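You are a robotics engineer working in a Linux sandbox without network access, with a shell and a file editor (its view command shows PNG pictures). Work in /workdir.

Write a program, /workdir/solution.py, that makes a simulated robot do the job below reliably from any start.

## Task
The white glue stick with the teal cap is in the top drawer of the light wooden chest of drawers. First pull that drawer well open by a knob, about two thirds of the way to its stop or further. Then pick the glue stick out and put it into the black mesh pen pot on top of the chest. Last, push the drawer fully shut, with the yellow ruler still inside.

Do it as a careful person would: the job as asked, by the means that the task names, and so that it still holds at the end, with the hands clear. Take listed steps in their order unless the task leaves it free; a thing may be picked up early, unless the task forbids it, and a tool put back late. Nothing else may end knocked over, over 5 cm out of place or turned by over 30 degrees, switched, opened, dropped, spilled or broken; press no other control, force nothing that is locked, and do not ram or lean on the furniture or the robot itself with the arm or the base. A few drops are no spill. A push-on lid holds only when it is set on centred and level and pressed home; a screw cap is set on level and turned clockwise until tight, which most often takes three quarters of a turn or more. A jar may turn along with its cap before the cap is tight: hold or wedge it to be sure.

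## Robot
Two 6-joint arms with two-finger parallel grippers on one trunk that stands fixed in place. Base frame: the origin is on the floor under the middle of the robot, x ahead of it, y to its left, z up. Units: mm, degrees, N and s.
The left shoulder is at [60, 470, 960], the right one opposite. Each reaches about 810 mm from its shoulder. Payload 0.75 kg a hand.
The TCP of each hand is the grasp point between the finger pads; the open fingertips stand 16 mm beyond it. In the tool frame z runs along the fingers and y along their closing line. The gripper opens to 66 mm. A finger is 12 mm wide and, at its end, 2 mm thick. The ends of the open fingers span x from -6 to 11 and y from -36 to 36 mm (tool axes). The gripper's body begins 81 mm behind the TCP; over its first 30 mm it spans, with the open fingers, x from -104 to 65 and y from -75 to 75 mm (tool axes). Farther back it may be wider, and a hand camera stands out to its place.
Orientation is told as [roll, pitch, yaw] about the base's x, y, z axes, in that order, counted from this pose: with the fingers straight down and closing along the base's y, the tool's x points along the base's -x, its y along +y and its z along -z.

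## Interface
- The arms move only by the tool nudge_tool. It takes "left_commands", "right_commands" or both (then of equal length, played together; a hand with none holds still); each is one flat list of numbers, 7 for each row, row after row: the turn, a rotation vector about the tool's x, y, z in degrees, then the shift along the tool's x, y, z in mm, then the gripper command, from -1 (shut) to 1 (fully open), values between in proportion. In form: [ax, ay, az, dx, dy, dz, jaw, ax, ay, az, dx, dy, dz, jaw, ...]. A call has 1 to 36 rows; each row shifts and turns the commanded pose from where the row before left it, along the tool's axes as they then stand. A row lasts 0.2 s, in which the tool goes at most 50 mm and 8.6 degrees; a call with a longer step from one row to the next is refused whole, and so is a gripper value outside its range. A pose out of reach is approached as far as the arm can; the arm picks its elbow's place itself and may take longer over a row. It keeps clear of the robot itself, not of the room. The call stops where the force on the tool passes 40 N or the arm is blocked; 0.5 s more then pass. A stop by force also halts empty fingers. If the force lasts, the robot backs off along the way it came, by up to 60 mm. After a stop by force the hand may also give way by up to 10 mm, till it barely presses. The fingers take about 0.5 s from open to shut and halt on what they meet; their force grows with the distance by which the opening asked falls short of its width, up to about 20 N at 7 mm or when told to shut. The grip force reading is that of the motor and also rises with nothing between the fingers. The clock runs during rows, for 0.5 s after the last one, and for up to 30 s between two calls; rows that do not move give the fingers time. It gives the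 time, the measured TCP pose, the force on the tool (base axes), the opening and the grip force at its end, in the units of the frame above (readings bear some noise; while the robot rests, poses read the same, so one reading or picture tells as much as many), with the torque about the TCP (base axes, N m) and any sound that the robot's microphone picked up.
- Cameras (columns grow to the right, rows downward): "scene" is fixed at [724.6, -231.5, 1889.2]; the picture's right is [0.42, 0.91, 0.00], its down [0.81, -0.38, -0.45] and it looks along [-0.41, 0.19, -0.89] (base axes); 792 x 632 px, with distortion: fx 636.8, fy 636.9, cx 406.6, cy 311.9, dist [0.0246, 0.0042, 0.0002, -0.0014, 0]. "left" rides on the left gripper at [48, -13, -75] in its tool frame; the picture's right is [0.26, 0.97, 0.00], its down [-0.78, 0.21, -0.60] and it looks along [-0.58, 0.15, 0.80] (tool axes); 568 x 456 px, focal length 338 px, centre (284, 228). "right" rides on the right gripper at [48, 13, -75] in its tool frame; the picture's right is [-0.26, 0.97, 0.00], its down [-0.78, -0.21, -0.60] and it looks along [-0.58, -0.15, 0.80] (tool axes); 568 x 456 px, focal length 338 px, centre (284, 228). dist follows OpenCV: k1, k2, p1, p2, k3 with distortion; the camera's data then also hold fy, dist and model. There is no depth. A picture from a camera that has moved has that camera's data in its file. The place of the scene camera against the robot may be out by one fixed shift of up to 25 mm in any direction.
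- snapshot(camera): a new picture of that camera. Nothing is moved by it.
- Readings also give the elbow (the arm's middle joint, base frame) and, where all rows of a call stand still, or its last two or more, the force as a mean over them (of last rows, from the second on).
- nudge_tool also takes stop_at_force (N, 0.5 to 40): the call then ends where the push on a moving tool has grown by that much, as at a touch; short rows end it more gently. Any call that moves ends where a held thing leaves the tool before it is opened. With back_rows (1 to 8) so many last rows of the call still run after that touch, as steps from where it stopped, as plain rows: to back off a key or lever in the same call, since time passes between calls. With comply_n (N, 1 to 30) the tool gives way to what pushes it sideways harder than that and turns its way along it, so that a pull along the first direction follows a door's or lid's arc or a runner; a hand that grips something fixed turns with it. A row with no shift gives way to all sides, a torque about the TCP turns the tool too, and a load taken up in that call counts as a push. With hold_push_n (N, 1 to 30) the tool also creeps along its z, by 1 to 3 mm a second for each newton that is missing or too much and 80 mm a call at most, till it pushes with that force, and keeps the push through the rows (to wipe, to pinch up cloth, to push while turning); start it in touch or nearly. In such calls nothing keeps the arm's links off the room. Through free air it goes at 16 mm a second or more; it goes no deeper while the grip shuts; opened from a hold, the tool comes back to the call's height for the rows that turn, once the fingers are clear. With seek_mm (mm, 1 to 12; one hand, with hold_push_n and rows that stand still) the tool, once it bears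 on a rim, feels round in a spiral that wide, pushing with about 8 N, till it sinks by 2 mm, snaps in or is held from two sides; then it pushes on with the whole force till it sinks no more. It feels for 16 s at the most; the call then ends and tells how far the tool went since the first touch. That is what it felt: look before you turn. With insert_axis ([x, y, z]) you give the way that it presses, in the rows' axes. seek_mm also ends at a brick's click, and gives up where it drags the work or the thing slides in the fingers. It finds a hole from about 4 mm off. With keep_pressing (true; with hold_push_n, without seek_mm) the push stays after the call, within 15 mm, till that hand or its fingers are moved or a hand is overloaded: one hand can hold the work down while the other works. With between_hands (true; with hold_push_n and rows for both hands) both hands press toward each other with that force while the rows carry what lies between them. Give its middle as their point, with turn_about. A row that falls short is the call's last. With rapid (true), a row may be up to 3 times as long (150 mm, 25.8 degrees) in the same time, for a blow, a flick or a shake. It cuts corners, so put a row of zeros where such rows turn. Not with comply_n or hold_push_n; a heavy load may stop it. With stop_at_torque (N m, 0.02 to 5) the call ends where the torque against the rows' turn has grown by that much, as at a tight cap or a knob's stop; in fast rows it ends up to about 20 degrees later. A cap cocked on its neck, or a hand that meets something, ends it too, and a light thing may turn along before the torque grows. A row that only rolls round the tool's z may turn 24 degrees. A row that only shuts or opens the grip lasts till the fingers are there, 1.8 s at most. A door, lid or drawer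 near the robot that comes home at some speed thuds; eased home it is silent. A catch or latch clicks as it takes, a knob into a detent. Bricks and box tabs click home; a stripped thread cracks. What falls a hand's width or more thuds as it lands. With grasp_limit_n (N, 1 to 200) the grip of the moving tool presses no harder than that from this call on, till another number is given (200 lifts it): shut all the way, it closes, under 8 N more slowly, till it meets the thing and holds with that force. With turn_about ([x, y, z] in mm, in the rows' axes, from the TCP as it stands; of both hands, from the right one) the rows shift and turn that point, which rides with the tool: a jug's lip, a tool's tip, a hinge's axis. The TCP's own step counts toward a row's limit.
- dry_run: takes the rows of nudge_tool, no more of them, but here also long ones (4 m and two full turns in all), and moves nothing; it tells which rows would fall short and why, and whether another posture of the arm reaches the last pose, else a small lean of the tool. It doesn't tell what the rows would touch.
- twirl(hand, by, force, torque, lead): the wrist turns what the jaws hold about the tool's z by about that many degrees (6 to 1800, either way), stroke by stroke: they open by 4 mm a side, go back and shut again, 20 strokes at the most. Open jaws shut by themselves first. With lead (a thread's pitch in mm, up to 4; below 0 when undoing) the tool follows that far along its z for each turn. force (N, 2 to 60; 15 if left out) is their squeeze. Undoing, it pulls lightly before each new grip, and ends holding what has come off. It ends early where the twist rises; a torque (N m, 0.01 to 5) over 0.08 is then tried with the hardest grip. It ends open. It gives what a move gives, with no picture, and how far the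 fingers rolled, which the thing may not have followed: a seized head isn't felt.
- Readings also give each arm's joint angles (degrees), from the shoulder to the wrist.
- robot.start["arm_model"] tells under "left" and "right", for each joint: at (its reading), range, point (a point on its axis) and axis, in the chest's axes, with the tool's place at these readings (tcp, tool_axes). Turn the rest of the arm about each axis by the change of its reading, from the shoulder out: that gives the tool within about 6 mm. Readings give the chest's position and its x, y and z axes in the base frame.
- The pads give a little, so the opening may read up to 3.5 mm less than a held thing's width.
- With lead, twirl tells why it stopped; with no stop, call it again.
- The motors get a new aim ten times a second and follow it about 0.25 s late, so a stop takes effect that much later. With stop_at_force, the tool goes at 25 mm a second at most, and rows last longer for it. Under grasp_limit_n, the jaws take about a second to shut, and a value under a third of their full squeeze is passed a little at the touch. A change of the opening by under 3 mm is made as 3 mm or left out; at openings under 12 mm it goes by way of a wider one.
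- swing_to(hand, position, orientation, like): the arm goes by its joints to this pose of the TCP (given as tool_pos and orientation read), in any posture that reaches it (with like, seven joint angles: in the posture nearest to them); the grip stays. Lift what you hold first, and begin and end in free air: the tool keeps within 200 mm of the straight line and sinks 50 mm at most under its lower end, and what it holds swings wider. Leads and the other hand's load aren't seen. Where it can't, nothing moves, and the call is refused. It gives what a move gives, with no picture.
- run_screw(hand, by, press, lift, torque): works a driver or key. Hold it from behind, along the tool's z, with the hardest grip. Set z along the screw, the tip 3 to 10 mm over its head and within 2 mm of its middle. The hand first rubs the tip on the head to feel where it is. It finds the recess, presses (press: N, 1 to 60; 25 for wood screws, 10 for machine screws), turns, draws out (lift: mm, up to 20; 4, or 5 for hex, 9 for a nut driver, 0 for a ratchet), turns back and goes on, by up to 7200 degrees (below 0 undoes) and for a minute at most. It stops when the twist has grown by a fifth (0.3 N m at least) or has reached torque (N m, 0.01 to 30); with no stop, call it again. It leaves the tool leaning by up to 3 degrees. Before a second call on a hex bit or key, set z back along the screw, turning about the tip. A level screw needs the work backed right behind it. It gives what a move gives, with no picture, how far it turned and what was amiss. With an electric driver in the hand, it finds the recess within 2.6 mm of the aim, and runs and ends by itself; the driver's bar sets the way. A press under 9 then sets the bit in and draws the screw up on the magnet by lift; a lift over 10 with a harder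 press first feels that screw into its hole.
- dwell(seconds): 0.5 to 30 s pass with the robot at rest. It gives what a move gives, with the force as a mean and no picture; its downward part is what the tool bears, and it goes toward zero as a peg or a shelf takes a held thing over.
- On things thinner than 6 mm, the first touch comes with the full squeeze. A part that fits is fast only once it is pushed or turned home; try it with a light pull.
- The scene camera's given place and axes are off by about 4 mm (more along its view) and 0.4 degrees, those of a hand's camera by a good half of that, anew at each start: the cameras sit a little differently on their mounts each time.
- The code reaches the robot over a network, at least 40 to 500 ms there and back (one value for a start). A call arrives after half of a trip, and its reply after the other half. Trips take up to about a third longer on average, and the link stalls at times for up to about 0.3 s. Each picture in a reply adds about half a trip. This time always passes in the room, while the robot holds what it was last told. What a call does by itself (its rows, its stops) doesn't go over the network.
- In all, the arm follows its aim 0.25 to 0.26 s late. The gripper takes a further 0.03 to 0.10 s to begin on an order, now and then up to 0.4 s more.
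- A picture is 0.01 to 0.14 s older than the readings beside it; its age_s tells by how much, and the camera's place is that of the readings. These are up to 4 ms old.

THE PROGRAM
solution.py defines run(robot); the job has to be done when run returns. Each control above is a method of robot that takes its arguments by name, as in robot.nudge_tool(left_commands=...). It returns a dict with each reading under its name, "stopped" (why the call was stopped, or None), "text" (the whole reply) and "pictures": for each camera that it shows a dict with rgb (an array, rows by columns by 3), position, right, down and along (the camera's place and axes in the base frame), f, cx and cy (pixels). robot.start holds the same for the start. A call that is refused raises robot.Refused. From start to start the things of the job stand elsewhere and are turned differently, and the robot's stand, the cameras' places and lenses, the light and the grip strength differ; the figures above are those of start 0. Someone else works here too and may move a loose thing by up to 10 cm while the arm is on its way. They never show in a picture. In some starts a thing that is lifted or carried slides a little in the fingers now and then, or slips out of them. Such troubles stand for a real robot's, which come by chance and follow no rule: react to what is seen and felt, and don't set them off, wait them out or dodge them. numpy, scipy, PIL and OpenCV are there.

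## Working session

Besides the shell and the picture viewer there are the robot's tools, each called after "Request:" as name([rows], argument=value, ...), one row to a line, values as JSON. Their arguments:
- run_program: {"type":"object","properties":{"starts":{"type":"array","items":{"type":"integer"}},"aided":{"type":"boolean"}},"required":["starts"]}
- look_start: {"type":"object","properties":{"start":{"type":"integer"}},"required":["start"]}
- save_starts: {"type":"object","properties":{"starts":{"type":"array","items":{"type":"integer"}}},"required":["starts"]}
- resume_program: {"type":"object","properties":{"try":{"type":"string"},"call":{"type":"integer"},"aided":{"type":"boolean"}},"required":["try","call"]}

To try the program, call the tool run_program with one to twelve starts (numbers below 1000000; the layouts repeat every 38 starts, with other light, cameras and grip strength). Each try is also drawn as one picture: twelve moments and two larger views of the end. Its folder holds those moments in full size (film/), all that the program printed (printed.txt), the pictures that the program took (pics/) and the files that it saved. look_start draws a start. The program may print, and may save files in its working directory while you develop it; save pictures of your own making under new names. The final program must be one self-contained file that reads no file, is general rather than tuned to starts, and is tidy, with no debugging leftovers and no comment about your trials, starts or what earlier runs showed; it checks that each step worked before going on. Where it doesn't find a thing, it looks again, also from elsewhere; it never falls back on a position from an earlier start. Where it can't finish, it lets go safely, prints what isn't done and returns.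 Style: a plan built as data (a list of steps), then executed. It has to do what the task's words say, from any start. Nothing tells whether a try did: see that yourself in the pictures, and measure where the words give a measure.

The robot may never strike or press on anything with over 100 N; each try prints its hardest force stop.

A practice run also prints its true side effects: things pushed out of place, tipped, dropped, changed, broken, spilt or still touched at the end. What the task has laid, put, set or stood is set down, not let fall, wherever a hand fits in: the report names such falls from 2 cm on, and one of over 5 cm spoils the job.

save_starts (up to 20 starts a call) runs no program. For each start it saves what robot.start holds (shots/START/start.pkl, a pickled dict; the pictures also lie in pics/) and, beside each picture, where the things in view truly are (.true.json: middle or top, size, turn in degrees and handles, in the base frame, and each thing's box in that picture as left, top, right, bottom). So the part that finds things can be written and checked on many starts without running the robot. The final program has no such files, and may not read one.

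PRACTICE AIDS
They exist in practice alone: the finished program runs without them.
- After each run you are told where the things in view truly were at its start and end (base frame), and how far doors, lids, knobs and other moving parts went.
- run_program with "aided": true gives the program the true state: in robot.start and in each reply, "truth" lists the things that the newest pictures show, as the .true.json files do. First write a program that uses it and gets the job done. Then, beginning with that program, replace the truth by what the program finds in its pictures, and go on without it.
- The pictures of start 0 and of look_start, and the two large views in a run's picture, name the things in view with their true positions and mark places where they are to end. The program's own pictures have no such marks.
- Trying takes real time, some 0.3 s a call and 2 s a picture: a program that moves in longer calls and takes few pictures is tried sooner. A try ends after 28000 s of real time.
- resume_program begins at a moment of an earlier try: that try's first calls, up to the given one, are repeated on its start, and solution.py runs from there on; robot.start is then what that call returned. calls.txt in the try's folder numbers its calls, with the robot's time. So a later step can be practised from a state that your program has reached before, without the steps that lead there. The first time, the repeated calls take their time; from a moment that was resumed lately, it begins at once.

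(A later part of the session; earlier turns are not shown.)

```bash
cd /workdir; ls; cat runs/036_start44/trace.txt | head -150; cat runs/036_start44/printed.txt
```

```text
base.py
bound.pkl
build.sh
devlog.py
ds.py
dv.py
ed.py
fit.py
fits4.pkl
kin.py
lib.py
mont.py
offs.py
ov.py
pics
probe1.py
probe2.py
probe3.py
probe4_tail.py
probe5_tail.py
runs
seq.sh
shots
sm.sh
solution.py
src
src_ctx3
src_ctx4
src_ctx5
src_ctx6
src_ctx7
src_ctx7b
start0
startfits.pkl
t1.py
t10.py
t11.py
t12.py
t13.py
t14.py
t15.py
t16.py
t17.py
t18.py
t19.py
t2.py
t20.py
t21.py
t3.py
t30.py
t31.py
t32.py
t33.py
t34.py
t35.py
t36.py
t37.py
t38.py
t39.py
t4.py
t40.py
t41.py
t42.py
t5.py
t50.py
t51.py
t52.py
t53.py
t6.py
t60.py
t61.py
t7.py
t70.py
t71.py
t72.py
t73.py
t74.py
t75.py
t76.py
t77.py
t8.py
t80.py
t81.py
t82.py
t83.py
t84.py
t85.py
t86.py
t87.py
t88.py
t89.py
t9.py
t90.py
t91.py
t92.py
tab.py
tl1.py
tl2.py
tl3.py
tp1.py
tp2.py
tp3.py
tp4.py
tv1.py
v
> find_chest []
  #0 look left scores [86. 86.] err [ 0.  -0.   0.  -1.7 -0.6  1.5  3.9 -2.4 -0.9] t 0.2+-1.0 true None jump [-1.8 -1.5 -0.9] at [ 167.8 -449.3 1185.2] doubt 4
  #0 look right scores [15. 15.] err [0. 0. 0. 0. 0. 0. 0. 0. 0.] t 0.2+-1.0 true None jump [0. 0. 0.] at [ 708.3   98.1 1158.4] doubt 15
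< find_chest None cpu 21.9
> find_pot []
  #1 scene t 0.0+-2.8 true None
     pot True [ -49.6 -273.2] true None
> pull_to [275.0]
> stroke [275.0]
< plan_stroke ['left', 0, [-8.7, 2.5, -4.3], 275.0] cpu 0.3
> grip_knob ['left', 0, [-8.7, 2.5, -4.3]]
  #2 l 6 at [ 167.4 -449.2 1185.4] lag [ 0.3 -0.1 -0.2] q [ 36  -8  74   0 114  36] off [ 0.1 -0.1  0.1 -0.1 -0.1 -0. ] F [ 0 -1 -1] w 66.0 0 T 25.5
  #3 l 29 at [  67.1 -221.4  829.2] lag [ 1.8 -1.  -6.2] q [ 48  45  89 -77  64 162] off [ 0.2  0.7  0.5 -0.9 -0.2  0.8] F [0 4 4] w 66.0 0 T 31.9
  #4 look left scores [66. 76.] err [ 0.3 -0.   0.2 -1.8 -0.9  1.6  3.2 -4.6 -0.1] t 0.0+-1.3 true None jump [ 2.2 -1.4 -0.6] at [  69.3 -222.7  828.5] doubt 2
  #5 l 8 at [  30.5 -211.3  802.2] lag [-1.3  2.2 -1.7] q [ 43  51  85 -81  61 162] off [-0.1  0.5 -0.4 -0.8 -0.1  0.4] F [  2 -15   7] w 66.0 0 T 35.1
  #6 look left scores [64. 67.] err [ 0.3 -0.   0.2 -1.5 -0.9  1.7  4.4 -4.7  0.1] t 0.0+-1.0 true None jump [ 1.7 -0.8 -0.6] at [  32.3 -212.   801.7] doubt 2
  #7 l 6 at [  -0.9 -201.6  788.1] lag [-0.9  1.2 -1.7] q [ 39  54  80 -83  58 160] off [-0.1  0.4 -0.2 -0.7 -0.   0.4] F [  3 -16   8] w 66.0 0 T 38.0
  #8 l 6 at [  -1.3 -201.6  786.9] lag [-0.4  1.2 -0.4] q [ 39  55  80 -83  58 160] off [-0.   0.1  0.1 -1.  -0.2  0.5] F [  3 -15   8] w 31.0 28 T 39.9
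> drag ['left', 275.0, np.int64(0)]
  #9 l 9 at [  21.1 -201.6  787.2] lag [27.2  9.9 -0.7] q [ 42  56  78 -80  63 160] off [ 2.8  0.1 -0.2  0.1 -0.3  0.3] F [-13 -18   7] w 31.0 28 T 42.3
  #10 l 9 at [  69.  -201.8  787.2] lag [29.3  9.4 -0.7] q [ 48  56  78 -76  67 160] off [ 3.   0.2 -0.5  0.2 -0.4 -0. ] F [-16 -21   9] w 31.0 28 T 44.7
  #11 l 9 at [ 117.9 -201.5  787.1] lag [30.4  7.5 -0.7] q [ 53  57  76 -72  71 160] off [ 3.1  0.2 -0.6  0.2 -0.4 -0.1] F [-18 -24   9] w 31.0 28 T 47.1
  #12 l 9 at [ 168.1 -201.4  787.4] lag [30.1  5.4 -1. ] q [ 59  58  72 -69  76 160] off [ 3.   0.2 -0.8  0.4 -0.6 -0.3] F [-19 -23  11] w 31.2 28 T 49.5
  #13 l 9 at [ 218.9 -201.3  787.4] lag [29.4  3.  -1. ] q [ 64  61  66 -65  81 158] off [ 2.9  0.1 -0.5  0.3 -1.  -0.2] F [-20 -28  12] w 31.2 28 T 51.9
  #14 l 6 at [ 251.  -201.5  787.5] lag [30.1  0.8 -1. ] q [ 67  63  61 -63  85 157] off [ 2.9  0.  -0.4  0.3 -0.9 -0.2] F [-23 -24  11] w 31.2 28 T 53.6
  #15 l 4 at [ 258.5 -201.8  787.4] lag [30.6 -0.4 -1. ] q [ 68  64  60 -62  85 157] off [ 3.   0.1 -0.6  0.5 -0.6 -0.4] F [-23 -23  10] w 31.2 28 T 55.0
  #16 l 4 at [ 266.6 -201.6  787.4] lag [30.5 -0.9 -0.9] q [ 69  65  58 -62  87 156] off [ 3.   0.  -0.5  0.5 -0.7 -0.3] F [-23 -25  12] w 31.0 28 T 56.4
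  #17 l 4 at [ 275.1 -201.6  787.5] lag [30.  -1.3 -1.1] q [ 70  65  57 -62  88 156] off [ 2.9 -0.1 -0.3  0.6 -0.9 -0.3] F [-24 -25  11] w 31.0 28 T 57.8
< drag False cpu 0.0
  #18 l 3 at [ 275.3 -201.6  787.3] lag [-0.1 -0.   0.2] q [ 70  66  56 -62  88 156] off [-0.  -0.2  0.3 -0.  -0.2  0.1] F [ 1 -6  6] w 31.2 28 T 58.9
  #19 l 6 at [ 274.1 -201.4  787.3] lag [ 1.  -0.1  0.2] q [ 70  66  56 -62  88 156] off [ 0.1 -0.2  0.3 -0.1 -0.2  0.1] F [0 0 4] w 66.0 0 T 61.8
  #20 l 6 at [ 314.3 -210.5  804.1] lag [5.4 1.2 8.4] q [ 74  66  53 -60  93 154] off [ 0.4 -0.9 -0.2  0.4  0.1 -0.1] F [ -8 -14   2] w 66.0 0 T 63.5
> withdraw []
  #21 l 8 at [ 323.7 -216.5  857.6] lag [ 4.4  0.4 20.9] q [ 75  59  55 -59  96 150] off [ 0.3 -2.9  0.8  0.5 -0.1 -0.4] F [ 12  22 -10] w 66.0 0 T 65.8
  #22 look left scores [57. 58.] err [ 0.2 -0.2  0.2 -1.4 -1.   1.4  5.2 -3.9  0.5] t 271.9+-4.3 true None jump [0.1 1.7 2.3] at [ 323.9 -214.7  859.9] doubt 4
< stroke False cpu 3.5
> find_stick []
  #23 scene t 276.9+-1.8 true None
     stick True [ 146.2 -262.2  778. ] true None
> pick []
  #24 l 14 at [  80.  -301.4 1110.7] lag [-0.4 -5.  11.5] q [ 45  17  68 -43  96  90] off [-0.1 -1.6  0.1  0.2  0.1 -0.3] F [ 1 21  6] w 66.0 0 T 72.2
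  #25 l 17 at [  40.1 -568.8 1155.7] lag [ 4.2 -2.5  3.5] q [ -1 -18  91   0 108   0] off [ 0.5 -0.9  0.  -0.3  0.5 -0.1] F [-8  9  7] w 66.0 0 T 76.1
  #26 scene t 277.0+-1.8 true None
> choose [[[146.2, -262.2, 826.5], [146.2, -262.2, 729.5]]]
< choose ['Grasp(left w52.0 d18 a0 s80 z[  0.   0. -10.] -3)', -11.3] cpu 5.5
> take ['Grasp(left w52.0 d18 a0 s80 z[  0.   0. -10.] -3)']
  #27 l 6 at [  41.5 -570.6 1155.3] lag [ 2.9 -0.7  3.8] q [ -1 -19  91   0 109   0] off [ 0.7 -0.6 -0.3 -0.4  0.3  0.1] F [-6  6  4] w 66.0 0 T 84.0
> view_of ['left', [146.2, -262.2, 807.1], 240]
  #28 l 14 at [ 115.1 -347.7  931.3] lag [ 2.1  0.5 -5. ] q [ 16   8 110  36  58 -33] off [ 0.3  0.6  0.2  0.2 -0.4 -0.2] F [-2  2  6] w 66.0 0 T 87.4
  #29 look left scores [189. 187.] err [-0.  -0.3  0.3 -1.9 -0.8  2.1  5.3 -6.   2.6] t 276.0+-1.2 true None jump [-1.4 -4.4  1.1] at [ 113.7 -352.   932.4] doubt 2
     stick True [ 147.8 -261.   776. ] true None
  #30 l 6 at [ 114.3 -351.5  930.9] lag [ 1.5  0.  -3.5] q [ 16   9 111  37  57 -33] off [ 0.2  0.5  0.  -0.1 -0.1  0. ] F [ 1 -3  3] w 51.9 0 T 91.8
> enter [[[145.6, -259.9, 890.5], [0.0, 0.0, -10.0]]]
  #31 l 16 at [ 143.5 -261.7  890.1] lag [2.  1.7 0.4] q [36 31 79  2 71 54] off [ 0.4  0.3 -0.6 -0.5  0.4  0.5] F [  3 -18  -1] w 51.9 0 T 95.5
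  #32 look left scores [56. 58.] err [ 0.2 -0.4  0.3 -1.1 -0.6  1.6  5.8 -5.6  3.3] t 275.7+-1.1 true None jump [4.7 0.7 2. ] at [ 148.3 -261.   892.1] doubt 4
     stick True [ 150.  -264.   782.5] true None
  #33 l 9 at [ 147.5 -262.6  847.2] lag [ 2.8 -1.3 -3.7] q [36 34 82  1 64 55] off [ 0.5  0.2  0.4 -0.4 -0.3  0.4] F [0 3 5] w 51.9 0 T 99.9
  #34 look left scores [21. 22.] err [ 0.2 -0.4  0.2 -1.  -0.7  1.5  6.1 -4.7  3.1] t 275.6+-1.1 true None jump [1.3 1.7 0.1] at [ 148.8 -260.9  847.3] doubt 4
     stick True [ 151.3 -262.5  783.3] true None
  #35 l 6 at [ 149.3 -261.6  817.8] lag [ 2.6 -1.4 -3.6] q [36 37 84  1 60 55] off [ 0.4  0.3  0.3 -0.3 -0.2  0.4] F [-1  3  6] w 51.9 0 T 103.5
  #36 look left scores [22. 22.] err [ 0.3 -0.4  0.2 -1.  -0.7  1.3  6.3 -4.2  2.9] t 275.6+-1.1 true None jump [ 0.6  0.3 -0.3] at [ 149.9 -261.2  817.5] doubt 5
     stick True [ 152.2 -262.   783.6] true None
  #37 l 6 at [ 149.6 -261.6  816.4] lag [ 2.9 -1.  -2.5] q [36 37 84  1 60 55] off [ 0.3  0.2  0.2 -0.1 -0.1  0.2] F [-1  4  7] w 23.5 28 T 107.6
  #38 look left scores [14. 14.] err [ 0.3 -0.4  0.2 -1.  -0.7  1.3  6.3 -4.2  2.9] t 275.6+-1.1 true None jump [0. 0. 0.] at [ 149.6 -261.6  816.4] doubt 5
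     load [  2.5   0.  -14. ] ang 0 -> [  2.9   0.  -15.9] ang 1 centre [ 151.5 -262.7  783.8] tilt 1 true None
> withdraw []
  #39 l 6 at [ 149.8 -253.   853.9] lag [ 2.2  6.9 21.9] q [37 35 79  1 68 56] off [ 0.4 -2.2 -0.5 -0.1  0.   0.1] F [ -1  -1 -10] w 23.5 28 T 112.4
< take None cpu 10.6
< pick None cpu 16.7
> put []
  #40 look left scores [14. 14.] err [ 0.3 -0.4  0.2 -1.  -0.7  1.3  6.3 -4.2  2.9] t 275.6+-1.1 true None jump [0. 0. 0.] at [ 149.8 -253.   853.9] doubt 5
     load [  2.9   0.  -15.9] ang 1 -> [  4.5  -0.  -17.2] ang 3 centre [ 151.9 -254.5  822.7] tilt 2 true None
  #41 scene t 276.9+-1.8 true None
     pot True [ -50.1 -273.4] true None
  #42 l 20 at [  78.9 -219.3 1050.3] lag [ 0.5 -2.3 24.3] q [ 31  23  64  -2  73 -55] off [ 0.  -2.2 -0.6 -0.1  0.1 -0.3] F [ 0  2 -8] w 23.3 28 T 121.3
  #43 l 17 at [ -28.4 -286.1 1097.4] lag [-0.7  0.5  1.5] q [  20   25   51   -8   91 -147] off [ 0.2  0.1 -0.4 -0.6  0.1 -0.5] F [  9 -18 -11] w 23.3 28 T 125.2
  #44 look left scores [78. 82.] err [ 0.  -0.1  0.4 -1.1 -0.9  1.4  1.8 -1.7  3.1] t 276.7+-1.7 true None jump [-7.5  1.9 -2.7] at [ -35.9 -284.2 1094.7] doubt 3
     load [  4.5  -0.  -17.2] ang 3 -> [ 2.1 -0.  -4.6] ang -4 centre [ -51.4 -275.3 1054.4] tilt 21 true None
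  #45 scene t 277.1+-1.8 true None
     pot False [ -50.1 -273.4] true None
     pot False [ -50.1 -273.4] true None
  #46 l 25 at [  21.8 -311.8 1099. ] lag [ 6.2 -3.9 15.5] q [ 22  18  59  -2  96 -11] off [ 0.6 -1.9 -0.1 -0.1  0.4  0.6] F [-8 19  5] w 23.3 28 T 136.3
   SOUND heard: thud
  #47 l 12 at [ 138.4 -251.   855.2] lag [ 4.2 -0.6 -4. ] q [36 35 78  1 68 55] off [ 0.5  0.3  0.2  0.  -0.2  0.5] F [0 0 5] w 23.3 28 T 139.3
> put []
  #48 look left scores [13. 13.] err [ 0.  -0.1  0.4 -1.1 -0.9  1.4  1.8 -1.7  3.1] t 277.1+-1.8 true None jump [0. 0. 0.] at [ 138.4 -251.   855.2] doubt 6
     load [ 2.1 -0.  -4.6] ang -4 -> [ 0.4  0.  -0.7] ang -7 centre [ 144.  -254.3  807.8] tilt 7 true None
  #49 scene t 277.1+-1.9 true None
     pot False [ -50.1 -273.4] true None
     pot False [ -50.1 -273.4] true None
> find_pot []
  #50 scene t 277.2+-1.9 true None
     pot False [ -50.1 -273.4] true None
  #51 l 9 at [  45.4 -329.6 1042.7] lag [ 2.8 -3.  13.6] q [18 11 81 11 81  9] off [ 0.1 -1.9  0.1  0.2  0.2 -0.2] F [-7 15  1] w 23.3 28 T 148.3
  #52 l 10 at [  37.7 -566.2 1156.9] lag [ 3.9 -3.2  3.4] q [ -1 -18  91   1 108   0] off [ 0.8 -1.   0.2 -0.8  0.4  0.4] F [-7  9  7] w 23.3 28 T 150.9
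  #53 scene t 277.1+-1.8 true None
     pot False [ -50.1 -273.4] true None
> view_of ['left', [-100.0, -250.0, 900.0], 420, 60]
  #54 l 7 at [  13.1 -385.7 1177.2] lag [2.5 5.9 2.1] q [13  4 64  6 99 13] off [ 0.9  0.5 -0.9 -0.3 -0.3  0.4] F [  7 -13 -11] w 23.3 28 T 154.8
  #55 look left scores [52. 54.] err [-0.1 -0.1  0.4 -1.2 -0.8  1.5 -0.  -2.7  3.1] t 277.1+-1.8 true None jump [-2.7 -1.7 -0.6] at [  10.4 -387.4 1176.6] doubt 3
     load [ 0.4  0.  -0.7] ang -7 -> [ 1.6 -0.   5.2] ang -5 centre [  11.5 -378.9 1123.5] tilt 10 true None
     pot False [ -50.1 -273.4] true None
> view_of ['left', [-100.0, 0.0, 900.0], 420, 60]
  #56 l 8 at [  29.9 -198.3 1126.4] lag [3.1 3.9 3.2] q [25 28 43  4 81 24] off [ 0.5  0.1 -0.5 -0.3 -0.6  0.3] F [  7 -22 -12] w 23.3 28 T 160.0
  #57 look left scores [89. 91.] err [ 0.3 -0.1  0.4 -1.3 -0.9  2.   2.1 -4.2  3. ] t 277.1+-1.8 true None jump [ 5.8  0.3 -0.1] at [  35.7 -198.  1126.3] doubt 3
     load [ 1.6 -0.   5.2] ang -5 -> [ 2.5 -0.   7.1] ang -6 centre [  34.2 -176.6 1074.7] tilt 24 true None
     pot False [ -50.1 -273.4] true None
> view_of ['right', [-100.0, 250.0, 900.0], 420, 60]
  #58 l 15 at [  37.8 -567.4 1155.1] lag [ 4.4 -3.6  4.8] q [ -1 -18  91   1 108   0] off [ 0.7 -0.9 -0.1 -0.7  0.8  0.1] F [-8  8  7] w 23.3 28 T 166.6
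  #59 r 22 at [ 187.   142.5 1022. ] lag [-1.7 -0.4  6.1] q [23 48 40 31 40 23] off [ 0.1 -0.3  0.2  0.7 -1.  -0.1] F [ 29 -12  -4] w 66.0 0 T 171.6
  #60 look right scores [124. 124.] err [ 0.3 -0.1 -0.1 -0.9  1.5 -2.4 -5.2  4.6  1. ] t 276.3+-1.6 true None jump [-3.4 -0.3 -1.1] at [ 183.6  142.2 1020.9] doubt 5
     pot False [ -50.1 -273.4] true None
PRINT put the glue stick into the pen pot: the pictures do not show it
> recover []
> withdraw []
> withdraw []
> put []
  #61 look left scores [58. 59.] err [ 0.4 -0.1  0.5 -1.7 -1.1  1.8  2.2 -4.   2.3] t 276.3+-1.6 true None jump [-0.8 -0.  -1. ] at [  37.  -567.4 1154. ] doubt 4
     load [ 2.5 -0.   7.1] ang -6 -> [ 2.2 -0.  12.7] ang -7 centre [  42.6 -573.8 1093.2] tilt 7 true None
  #62 scene t 276.7+-1.9 true None
     pot False [ -50.1 -273.4] true None
     pot False [ -50.1 -273.4] true None
> find_pot []
  #63 scene t 276.7+-1.9 true None
     pot False [ -50.1 -273.4] true None
  #64 r 22 at [ 703.7  102.2 1158.3] lag [ 4.7 -2.   2.2] q [  0 -19  91   0 108   0] off [-0.4 -0.8  0.2 -0.1  0.5 -0.2] F [-9  8  9] w 66.0 0 T 184.8
  #65 scene t 277.0+-1.8 true None
     pot False [ -50.1 -273.4] true None
> view_of ['left', [-100.0, -250.0, 900.0], 420, 60]
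  #66 l 7 at [   6.3 -435.1 1151.2] lag [0.2 5.7 3.1] q [ -1 -11  90  23  81  13] off [ 0.9  0.5 -1.1 -0.4 -0.3  1. ] F [ 8 -7 -7] w 23.3 28 T 188.6
  #67 look left scores [81. 80.] err [ 0.4 -0.   0.5 -1.5 -1.1  1.9 -0.2 -4.8  2.3] t 277.0+-1.8 true None jump [-2.1 -0.3 -0.4] at [   4.2 -435.4 1150.8] doubt 3
     load [ 2.2 -0.  12.7] ang -7 -> [ 2.9  0.  12.2] ang -6 centre [  12.1 -409.  1096.4] tilt 27 true None
     pot False [ -50.1 -273.4] true None
> view_of ['left', [-100.0, 0.0, 900.0], 420, 60]
  #68 l 8 at [   5.1 -244.3 1096. ] lag [1.4 5.1 3.3] q [14 11 80 28 53 18] off [ 0.5  0.3 -0.6 -0.1 -0.7  0.1] F [  7 -14  -6] w 23.3 28 T 194.2
  #69 look left scores [71. 72.] err [ 0.6  0.   0.5 -1.6 -1.3  2.1  2.  -5.5  2.4] t 277.0+-1.8 true None jump [ 2.8  0.2 -0.2] at [   7.9 -244.  1095.8] doubt 3
     load [ 2.9  0.  12.2] ang -6 -> [ 3.  -0.  12.2] ang -7 centre [  15.4 -204.9 1049.6] tilt 41 true None
     pot False [ -50.1 -273.4] true None
> view_of ['right', [-100.0, 250.0, 900.0], 420, 60]
   STOPPED stopped in row 14 (left hand): the held thing left the tool; the commanded pose is now the measured one
   SOUND heard: thud, thud
PRINT put the glue stick into the pen pot: it slipped out of the fingers
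> recover []
   SOUND heard: thud
  #71 l 1 at [  37.8 -568.8 1154.8] lag [-0.1 -0.1  0. ] q [ -1 -18  91   1 109   0] off [-0.  0. -0. -0.  0. -0.] F [ 0  0 -1] w 0.0 21 T 201.7
  #72 l 6 at [  37.5 -568.5 1154.7] lag [ 0.2 -0.4  0.1] q [ -1 -18  91   1 109   0] off [-0.  -0.  -0.  -0.   0.1 -0. ] F [-2  1  4] w 36.1 0 T 203.7
> withdraw []
> withdraw []
> find_stick []
  #73 scene t 277.1+-1.8 true None
put the glue stick into the pen pot: the pictures do not show it
put the glue stick into the pen pot: it slipped out of the fingers
find the glue stick: the pictures do not show it
find the glue stick: the pictures do not show it
find the glue stick: the pictures do not show it
find the glue stick: the pictures do not show it
find the glue stick: the pictures do not show it
find the glue stick: the pictures do not show it
find the glue stick: the pictures do not show it
find the glue stick: the pictures do not show it
Not done: find the glue stick; pick the glue stick out; put the glue stick into the pen pot; push the drawer fully shut; take the hands clear
```

```bash
cd /workdir; cat src/40_job.py src/90_run.py
```

```text
# ---------------------------------------------------------------- the job

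WELL_OPEN, FIRST_OPENING, SHUT = 240.0, 275.0, 3.0


class Job:
    """The steps of the task, and the checks that go with them."""

    def __init__(self, robot):
        self.robot, self.room = robot, Room()
        self.arms = [Arm(robot, side, self.room) for side in ("left", "right")]
        self.arms[0].other, self.arms[1].other = self.arms[::-1]
        self.pictures, self.scene_belief = robot.start["pictures"], None
        self.widest, self.stalls, self.widenings = DRAWER_TRAVEL, 0, 0
        self.planner, self.picked_at, self.hidden_pot = None, None, None

    # Looking.

    def snapshot(self, camera):
        return self.robot.snapshot(camera=camera)["pictures"][camera]

    def scene_picture(self, raw, camera):
        """A picture of the scene camera, in which the arms are left out."""
        covered = np.zeros(raw["rgb"].shape[:2], np.uint8)
        for arm in self.arms:
            centres, radii = arm.spheres(arm.joints, arm.width)
            sizes = (radii + arm.margin(arm.joints) / 2) * raw["f"] / camera.depth(centres)
            for pixel, size in zip(camera.project(centres).astype(int).tolist(), sizes):
                cv2.circle(covered, pixel, int(np.clip(size, 1, 500)), 1, -1)
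        return Picture(raw["rgb"], 1 - covered.astype(np.float32))

    def look_over(self, raw=None):
        """A view from the scene camera; it also corrects the drawer's opening."""
        raw, room = raw or self.snapshot("scene"), self.room
        told = Camera.of(raw)

        def camera(numbers):
            return told.nudged(numbers).inside(*chest_frame(numbers[6:]))

        expected = camera(self.scene_belief.mean)
        chest = ChestOutline(expected.place, room.opening)
        match = EdgeMatch(self.scene_picture(raw, expected), lambda numbers: (camera(numbers), chest.at(numbers[9])),
                          self.scene_belief.joined([room.opening], [room.opening_spread + 2]), 900)
        if match.score < GOOD_MATCH:
            return View(expected, match.picture)
        room.note_opening(match.belief.mean[9], np.sqrt(match.belief.cov[9, 9]) + 1)
        return View(camera(match.belief.mean), match.picture)

    def view_of(self, arm, target, distance, slope=50):
        """A view of a point by a hand's camera, from about this far and this steeply, or None."""
        heading, tilt, roll = combinations(range(0, 360, 15), range(-30, 76, 15), range(-60, 61, 30)).T
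        axes = about(2, heading) @ about(1, -tilt) @ about(2, roll) @ np.diag([-1, 1, -1])
        mount = arm.mount()
        eye = target - distance * axes @ unit(mount.axes[2] - 0.25 * mount.axes[1])
        pose = eye - axes @ mount.place, axes
        joints = arm.solve(*pose)
        in_sight = ~hidden(np.tile(target, (len(eye), 1)), eye, chest_boxes(self.room.opening))
        fit = in_sight & (arm.ease(pose, arm.width) > 5)
        if fit.any():
            fit[fit] = arm.clearance(joints[fit], other_joints=arm.other.home) > arm.margin(arm.joints) + 10
        if not fit.any():
            return None
        cost = np.linalg.norm((joints - arm.joints) * (1, 1, 1, 0.5, 0.5, 0.5), axis=1) + 3 * np.abs(
            np.degrees(np.arcsin(unit(eye - target)[:, 2])) - slope)
        self.park(arm.other)
        arm.travel(joints[np.where(fit, cost, np.inf).argmin()])
        return arm.look()

    def close_views(self, targets):
        """Views of targets, each with a distance and a slope, by the nearer hand that gets there."""
        for target, distance, slope in targets:
            shoulders = self.room.from_base(np.array([arm.linkage.shoulder for arm in self.arms]))
            for nearest in np.argsort(np.linalg.norm(shoulders - target, axis=1)):
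                if view := self.view_of(self.arms[nearest], np.array(target, float), distance, slope):
                    yield view
                    break

    def views_around(self, targets):
        """Views of more and more places: from the scene camera, then from the hands."""
        yield self.look_over()
        if any([self.park(arm) for arm in self.arms]):
            yield self.look_over()
        yield from self.close_views(targets)

    def see_pot(self, view):
        """Notes where a view shows the pot, and tells whether it does."""
        spot = find_pot(view, self.room.pot) if view and view.sure else None
        if spot is not None:
            self.room.pot = spot
        return spot is not None

    def see_stick(self, view):
        """Notes where a view shows the stick, and tells whether it does."""
        room = self.room
        guesses = [(quality + 0.1 * is_standing(stick), stick) for quality, stick in stick_guesses(view, room.opening)
                   if room.has_place_for(stick) and (in_drawer(stick) or self.picked_at is not None)]
        quality, stick = max(guesses, key=lambda guess: guess[0], default=(0, None))
        if quality > 0.6:
            room.stick = sharpened(view, [stick], (5, 5, 4), 2, 4, chest_boxes(room.opening))[1]
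        return quality > 0.6

    # Finding things.

    def find_chest(self):
        """Places the chest by the scene picture; the hands' pictures decide between the likely places."""
        pictures, room = self.pictures, self.room
        told = Camera.of(pictures["scene"])
        room.origin, room.axes = np.zeros(3), np.eye(3)
        picture, plate = self.scene_picture(pictures["scene"], told), plate_outline(told.place)
        mounted = EdgeMatch(picture, lambda x: (told.nudged(x), plate), Belief.around(0, [0.3] * 3 + [11] * 3))

        def match_near(place):
            shut = ChestOutline(told.inside(*chest_frame(place)).place, 0).at(0)
            return EdgeMatch(picture, lambda x: (told.nudged(x).inside(*chest_frame(x[6:])), shut),
                             mounted.belief.joined(place, [15, 15, 2]))

        for arm in self.arms:
            arm.calibrate_mount(pictures[arm.side])
        rough = [match_near(guess) for guess in chest_guesses(told.nudged(mounted.belief.mean), picture)]
        ranked = []
        for match in sorted(rough, key=lambda match: -match.score):
            place = match.belief.mean[6:]
            if len(ranked) < 4 and all((np.abs(place - other.mean[6:]) > (30, 30, 3)).any() for _, other in ranked):
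                match = match_near(place)
                room.origin, room.axes = chest_frame(match.belief.mean[6:])
                seen = [arm.match(pictures[arm.side], arm.belief).score for arm in self.arms]
                ranked.append((match.score + np.maximum(seen, 0).sum(), match.belief))
        score, belief = max(ranked, key=lambda entry: entry[0])
        if score < 4 * GOOD_MATCH:
            for arm in self.arms:
                arm.send(arm.linkage.between(arm.aim, arm.aim - (0, 4, 0, 0, 4, 0), 15))
            self.pictures = {camera: self.snapshot(camera) for camera in pictures}
            raise Failure("the pictures do not show it")
        room.origin, room.axes = chest_frame(belief.mean[6:])
        self.scene_belief, self.widest = belief, room.widest_opening()
        for arm in self.arms:
            arm.look(pictures[arm.side])
            arm.choose_home()

    def find_pot(self):
        if not any(map(self.see_pot, self.views_around([((-100, v, TOP_Z), 420, 60) for v in (-250, 0, 250)]))):
            raise Failure("the pictures do not show it")

    def find_stick(self):
        self.room.stick = None
        front = self.room.opening + FACE_BACK
        places = [(u, v, 800, slope) for u, slope in ((front / 2, 65), (-80, 25)) for v in (-200, 200)]
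        if self.picked_at is not None:
            places += [(*self.room.pot, TOP_Z, 65)]
        if not any(map(self.see_stick, self.views_around([(place[:3], 380, place[3]) for place in places]))):
            if self.room.opening < self.widest - 25:
                self.pull_to(self.widest - 12)
            raise Failure("the pictures do not show it")

    # The drawer.

    def park(self, arm):
        """Takes an arm home; tells whether it had to move."""
        if away := not arm.is_home():
            arm.travel(arm.home)
        return away

    def grip_knob(self, arm, knob, axes):
        def hold(back):
            return backed(knob_pose(knob, self.room.opening, axes), back)

        self.park(arm.other)
        arm.grip(JAW_MAX)
        if arm.doubt(arm.solve(*hold(STAND_OFF))) > 14:
            self.view_of(arm, knob_centres(self.room.opening)[knob], 300)
        arm.travel(arm.solve(*hold(STAND_OFF)))
        for back, within in ((35, 3), (0, 1.5)):
            if not arm.look().sure and back:
                raise Failure("the hand's camera does not show the chest")
            arm.slide(*hold(back), pace=8, within=within)
        arm.grip(0)
        if not arm.holds(KNOB_RADIUS):
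            raise Failure("the fingers missed the knob")

    def drag(self, arm, goal, overrun):
        """Moves the held drawer to an opening and slowly on by overrun. Tells whether it met a stop there."""
        room, way = self.room, np.sign(goal - self.room.opening)
        (track, axes), gliding, lag_in_glide, halts = arm.pose(arm.aim), False, ARM_GIVE + 10, 0
        room.opening_spread = np.hypot(room.opening_spread, 0.04 * (goal - room.opening) + 3 * way)
        while (left := way * (goal - room.opening)) > 4 - overrun and halts < 3:
            hand, step = arm.pose()[0], np.clip(left - 22, 8, 50)
            along = arm.pose(arm.aim)[0][0] + way * np.linspace(0, step, 3 + int(step / (7 if step > 15 else 3)))[1:]
            lead = way * arm.give(DRAWER_FORCE * OUT)
            path = arm.solve(np.column_stack([along, track[1] + lead[1] * np.minimum((along - hand[0]) / lead[0], 1),
                                              np.full(len(along), track[2])]), axes)
            if arm.linkage.slack(path).min() < -6:
                return False
            went = arm.send(path, **({"stop_at_force": 15} if gliding and overrun and left < 25 else {}))
            moved, lag = way * (arm.pose()[0][0] - hand[0]), way * (arm.pose(arm.aim)[0][0] - arm.pose()[0][0])
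            room.opening, room.latched = room.opening + way * moved, way < 0 and (room.latched or arm.heard_click)
            gliding, halts = went and moved > 0.6 * step, halts + (not went)
            lag_in_glide = lag if gliding else lag_in_glide
            if not arm.holds(KNOB_RADIUS):
                room.opening_spread = 25.0
            if not arm.holds(KNOB_RADIUS) or lag > lag_in_glide + 16 or not went and left - moved < 12:
                return left - moved < 25
        return False

    def stroke(self, goal, overrun):
        """Takes the drawer by a knob as near to an opening as one hold allows. Tells whether it met a stop there."""
        arm, knob, axes, reach = plan_stroke(self.arms, self.room.opening, goal)
        self.grip_knob(arm, knob, axes)
        stopped = self.drag(arm, reach, overrun * (reach == goal))
        arm.relax()
        arm.grip(JAW_MAX)
        arm.slide(*backed(arm.pose(), 45))
        arm.withdraw()
        if stopped and self.room.latched:
            self.room.note_opening(0, 1)
        elif not arm.look().sure:
            self.look_over()
        return stopped and reach == goal

    def pull_to(self, goal):
        """Opens the drawer so far, or till it meets the robot or its stop."""
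        self.room.stick = None
        for _ in range(3):
            if goal >= self.widest:
                if self.stroke(max(self.widest, self.room.opening + 5), overrun=35):
                    self.widest, self.stalls = self.room.opening, self.stalls + 1
                    return
            elif self.room.opening < goal - 15:
                self.stroke(goal, overrun=0)

    def open_drawer(self):
        self.pull_to(FIRST_OPENING if self.widest < WELL_OPEN + 25 else min(FIRST_OPENING, self.widest - 20))

    def is_open(self):
        """Where the robot's plate is in the drawer's way, less will do once it has stalled there."""
        return self.room.opening > WELL_OPEN - 18 * min(self.stalls, 2)

    def shut_drawer(self):
        self.stroke(0.0, overrun=20)

    def is_shut(self):
        return self.is_in_pot() and self.room.opening < SHUT

    # The glue stick.

    def free_spots(self, view):
        """Spots on the drawer's floor, clear of its walls, on which a view shows nothing."""
        opening = self.room.opening
        spots = combinations(np.arange(opening + FACE_BACK - 70, 40, -35), range(-270, 271, 45), (BOX_FLOOR,))
        return spots[bare(view, spots, chest_boxes(opening)), :2]

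    def worth_if_widest(self, spots):
        """The worth of the best plan for the stick if the drawer were as far open as it goes."""
        room, (opening, stick) = self.room, (self.room.opening, self.room.stick)
        shift = (self.widest - opening) * OUT
        room.opening, room.stick = self.widest, stick + shift
        worth = Planner(self.arms, room.pot, spots + shift[:2]).choose(room.stick)[1]
        room.opening, room.stick = opening, stick
        return worth

    def pick(self):
        room = self.room
        for arm in self.arms:
            self.park(arm)
        spots = self.free_spots(self.look_over())
        self.planner = Planner(self.arms, room.pot, spots)
        grasp, worth = self.planner.choose(room.stick)
        if (worth < POOR and in_drawer(room.stick) and room.opening < self.widest - 12 and self.widenings < 2
                and (grasp is None or self.worth_if_widest(spots) > worth + 6)):
            self.widenings += 1
            return self.pull_to(self.widest)
        if grasp is None:
            any(self.see_stick(view) for view in self.close_views([(room.stick.mean(0), 260, 50)]))
            raise Failure("there is no room for the hand round it")
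        self.take(grasp)

    def take(self, grasp):
        arm, room, planned = grasp.arm, self.room, self.room.stick

        def follow(view):
            """Tells whether the view shows the stick where it was planned for."""
            score, stick = sharpened(view, [room.stick], (4, 4, 4), 2, 4, chest_boxes(room.opening))
            seen = self.see_stick(view)
            if np.abs(room.stick - planned).max() > 20:
                raise Failure("it is no longer where it was")
            if score > GOOD_STICK_MATCH and not seen:
                room.stick = stick
            return seen or score > GOOD_STICK_MATCH

        arm.grip(JAW_MAX)
        if view := self.view_of(arm, np.linspace(*planned, 6)[1], 240):
            follow(view)
        grasp = Grasp(room.stick, arm, grasp.width, grasp.depth, grasp.angle, grasp.stand_off)
        if np.isinf(grasp.worth):
            raise Failure("seen from close by, there is no room for that grasp")
        arm.grip(grasp.width)
        arm.enter(backed(grasp.pose(room.stick), grasp.stand_off))
        for back, within in ((LEAST_STAND_OFF, 3), (0, 2), (0, 2)):
            if not follow(arm.look()) and back:
                room.stick = None
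                raise Failure("the hand's camera does not show it")
            place, axes = backed(grasp.pose(room.stick), back)
            if np.linalg.norm(place - arm.pose()[0]) > within:
                arm.slide(place, axes, pace=6, within=within)
        arm.grip(0)
        if not arm.holds(STICK_RADIUS):
            raise Failure("the fingers missed it")
        self.picked_at, arm.load, room.holder, room.stick = room.stick, grasp.load, arm, None
        arm.look()
        arm.withdraw()

    def put(self):
        arm, room = self.room.holder, self.room
        view, waiting = arm.look(), arm.joints
        if not (self.see_pot(self.look_over()) or self.see_pot(view)):
            self.find_pot()
        worth, way = plan_into_pot(arm, arm.load, room.pot)
        if worth < POOR:
            relay_worth, stick = self.planner.by_relay(arm, arm.load)
            if relay_worth > worth:
                return self.set_aside(arm, stick)
        if np.isinf(worth):
            raise Failure("the pot is out of reach")
        arm.travel(arm.solve(*way(arm.load, room.pot)[0]))
        view = arm.look()
        if not (self.see_pot(self.look_over()) or self.see_pot(view)):
            # The arm may be hiding it: it counts as there once it shows at the same spot with the arm away.
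            if self.hidden_pot is None or np.linalg.norm(room.pot - self.hidden_pot) > 6:
                self.hidden_pot = room.pot
                return arm.travel(waiting)
        self.set_down(arm, way(arm.load, room.pot), RELEASE_WIDTH, within=4)
        self.park(arm)
        self.find_pot()
        self.find_stick()

    def set_aside(self, arm, stick):
        worth, way = plan_onto_floor(arm, arm.load, stick)
        if np.isinf(worth):
            raise Failure("there is no room to set it down")
        arm.enter(way(arm.load)[0])
        arm.look()
        self.set_down(arm, way(arm.load), PICK_WIDTHS[1], within=4)
        self.find_stick()

    def set_down(self, arm, way, width, within):
        """Takes the load from the first pose down to the second, opens the fingers so wide and draws back."""
        if arm.ease((np.array([pose[0] for pose in way]), np.array([pose[1] for pose in way])), width,
                    ignore=["load"]).min() < LEAST_EASE - 1:
            raise Failure("things have shifted, and the way down is no longer free")
        arm.slide(*way[0], within=6)
        arm.slide(*way[1], pace=6, within=within)
        place, axes = arm.pose()
        self.room.stick, self.room.holder, arm.load = place + arm.load @ axes.T, None, None
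        arm.grip(width)
        arm.withdraw()

    def is_in_pot(self):
        return self.room.in_pot(self.room.stick)

    # Ending and mending.

    def clear_hands(self):
        for arm in self.arms:
            self.park(arm)
        view = self.look_over()
        self.see_pot(view)
        self.see_stick(view)

    def is_done(self):
        return self.is_shut() and all(arm.is_home() for arm in self.arms)

    def recover(self):
        """Frees the hands after a step that went wrong; a stick that is still held stays held."""
        room = self.room
        try:
            for arm in self.arms if self.scene_belief else []:
                arm.troubles += [] if arm.is_home() else [arm.joints]
                if arm.load is None and arm.jaw == -1:
                    arm.relax()
                    arm.grip(min(JAW_MAX, max(RELEASE_WIDTH, arm.width + 20)))
                    room.opening_spread += 3
                arm.withdraw()
        finally:
            if room.holder and room.holder.load is None:
                room.holder = None

    def give_up(self):
        """Sets a stick that is still held down where it came from, and takes the arms home."""
        if self.room.holder:
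            self.set_aside(self.room.holder, self.picked_at)
        for arm in self.arms if self.scene_belief else []:
            self.park(arm)
# ---------------------------------------------------------------- the plan

Step = collections.namedtuple("Step", "name act is_done")
PLAN = [
    Step("find the chest of drawers", Job.find_chest, lambda job: job.scene_belief is not None),
    Step("find the pen pot", Job.find_pot, lambda job: job.room.pot is not None),
    Step("pull the drawer well open", Job.open_drawer, Job.is_open),
    Step("find the glue stick", Job.find_stick, lambda job: job.room.stick is not None),
    Step("pick the glue stick out", Job.pick, lambda job: job.room.holder is not None),
    Step("put the glue stick into the pen pot", Job.put, Job.is_in_pot),
    Step("push the drawer fully shut", Job.shut_drawer, Job.is_shut),
    Step("take the hands clear", Job.clear_hands, Job.is_done),
]
MOST_TRIES = 9


def steps_left(job):
    """The steps after the last one whose result holds; so a mishap leads back to the step that mends it."""
    return PLAN[max((k + 1 for k, step in enumerate(PLAN) if step.is_done(job)), default=0):]


def run(robot):
    job, tries = Job(robot), collections.Counter()

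    def attempt(name, act):
        try:
            act(job)
        except (Failure, robot.Refused) as failure:
            print(f"{name}: {failure}")
            return False
        return True

    while (left := steps_left(job)) and tries[left[0]] < MOST_TRIES:
        tries[left[0]] += 1
        if not attempt(left[0].name, left[0].act):
            attempt("free the hands", Job.recover)
    if left:
        attempt("let go", Job.give_up)
    print("Not done: " + "; ".join(step.name for step in left) if left else "Done.")
```

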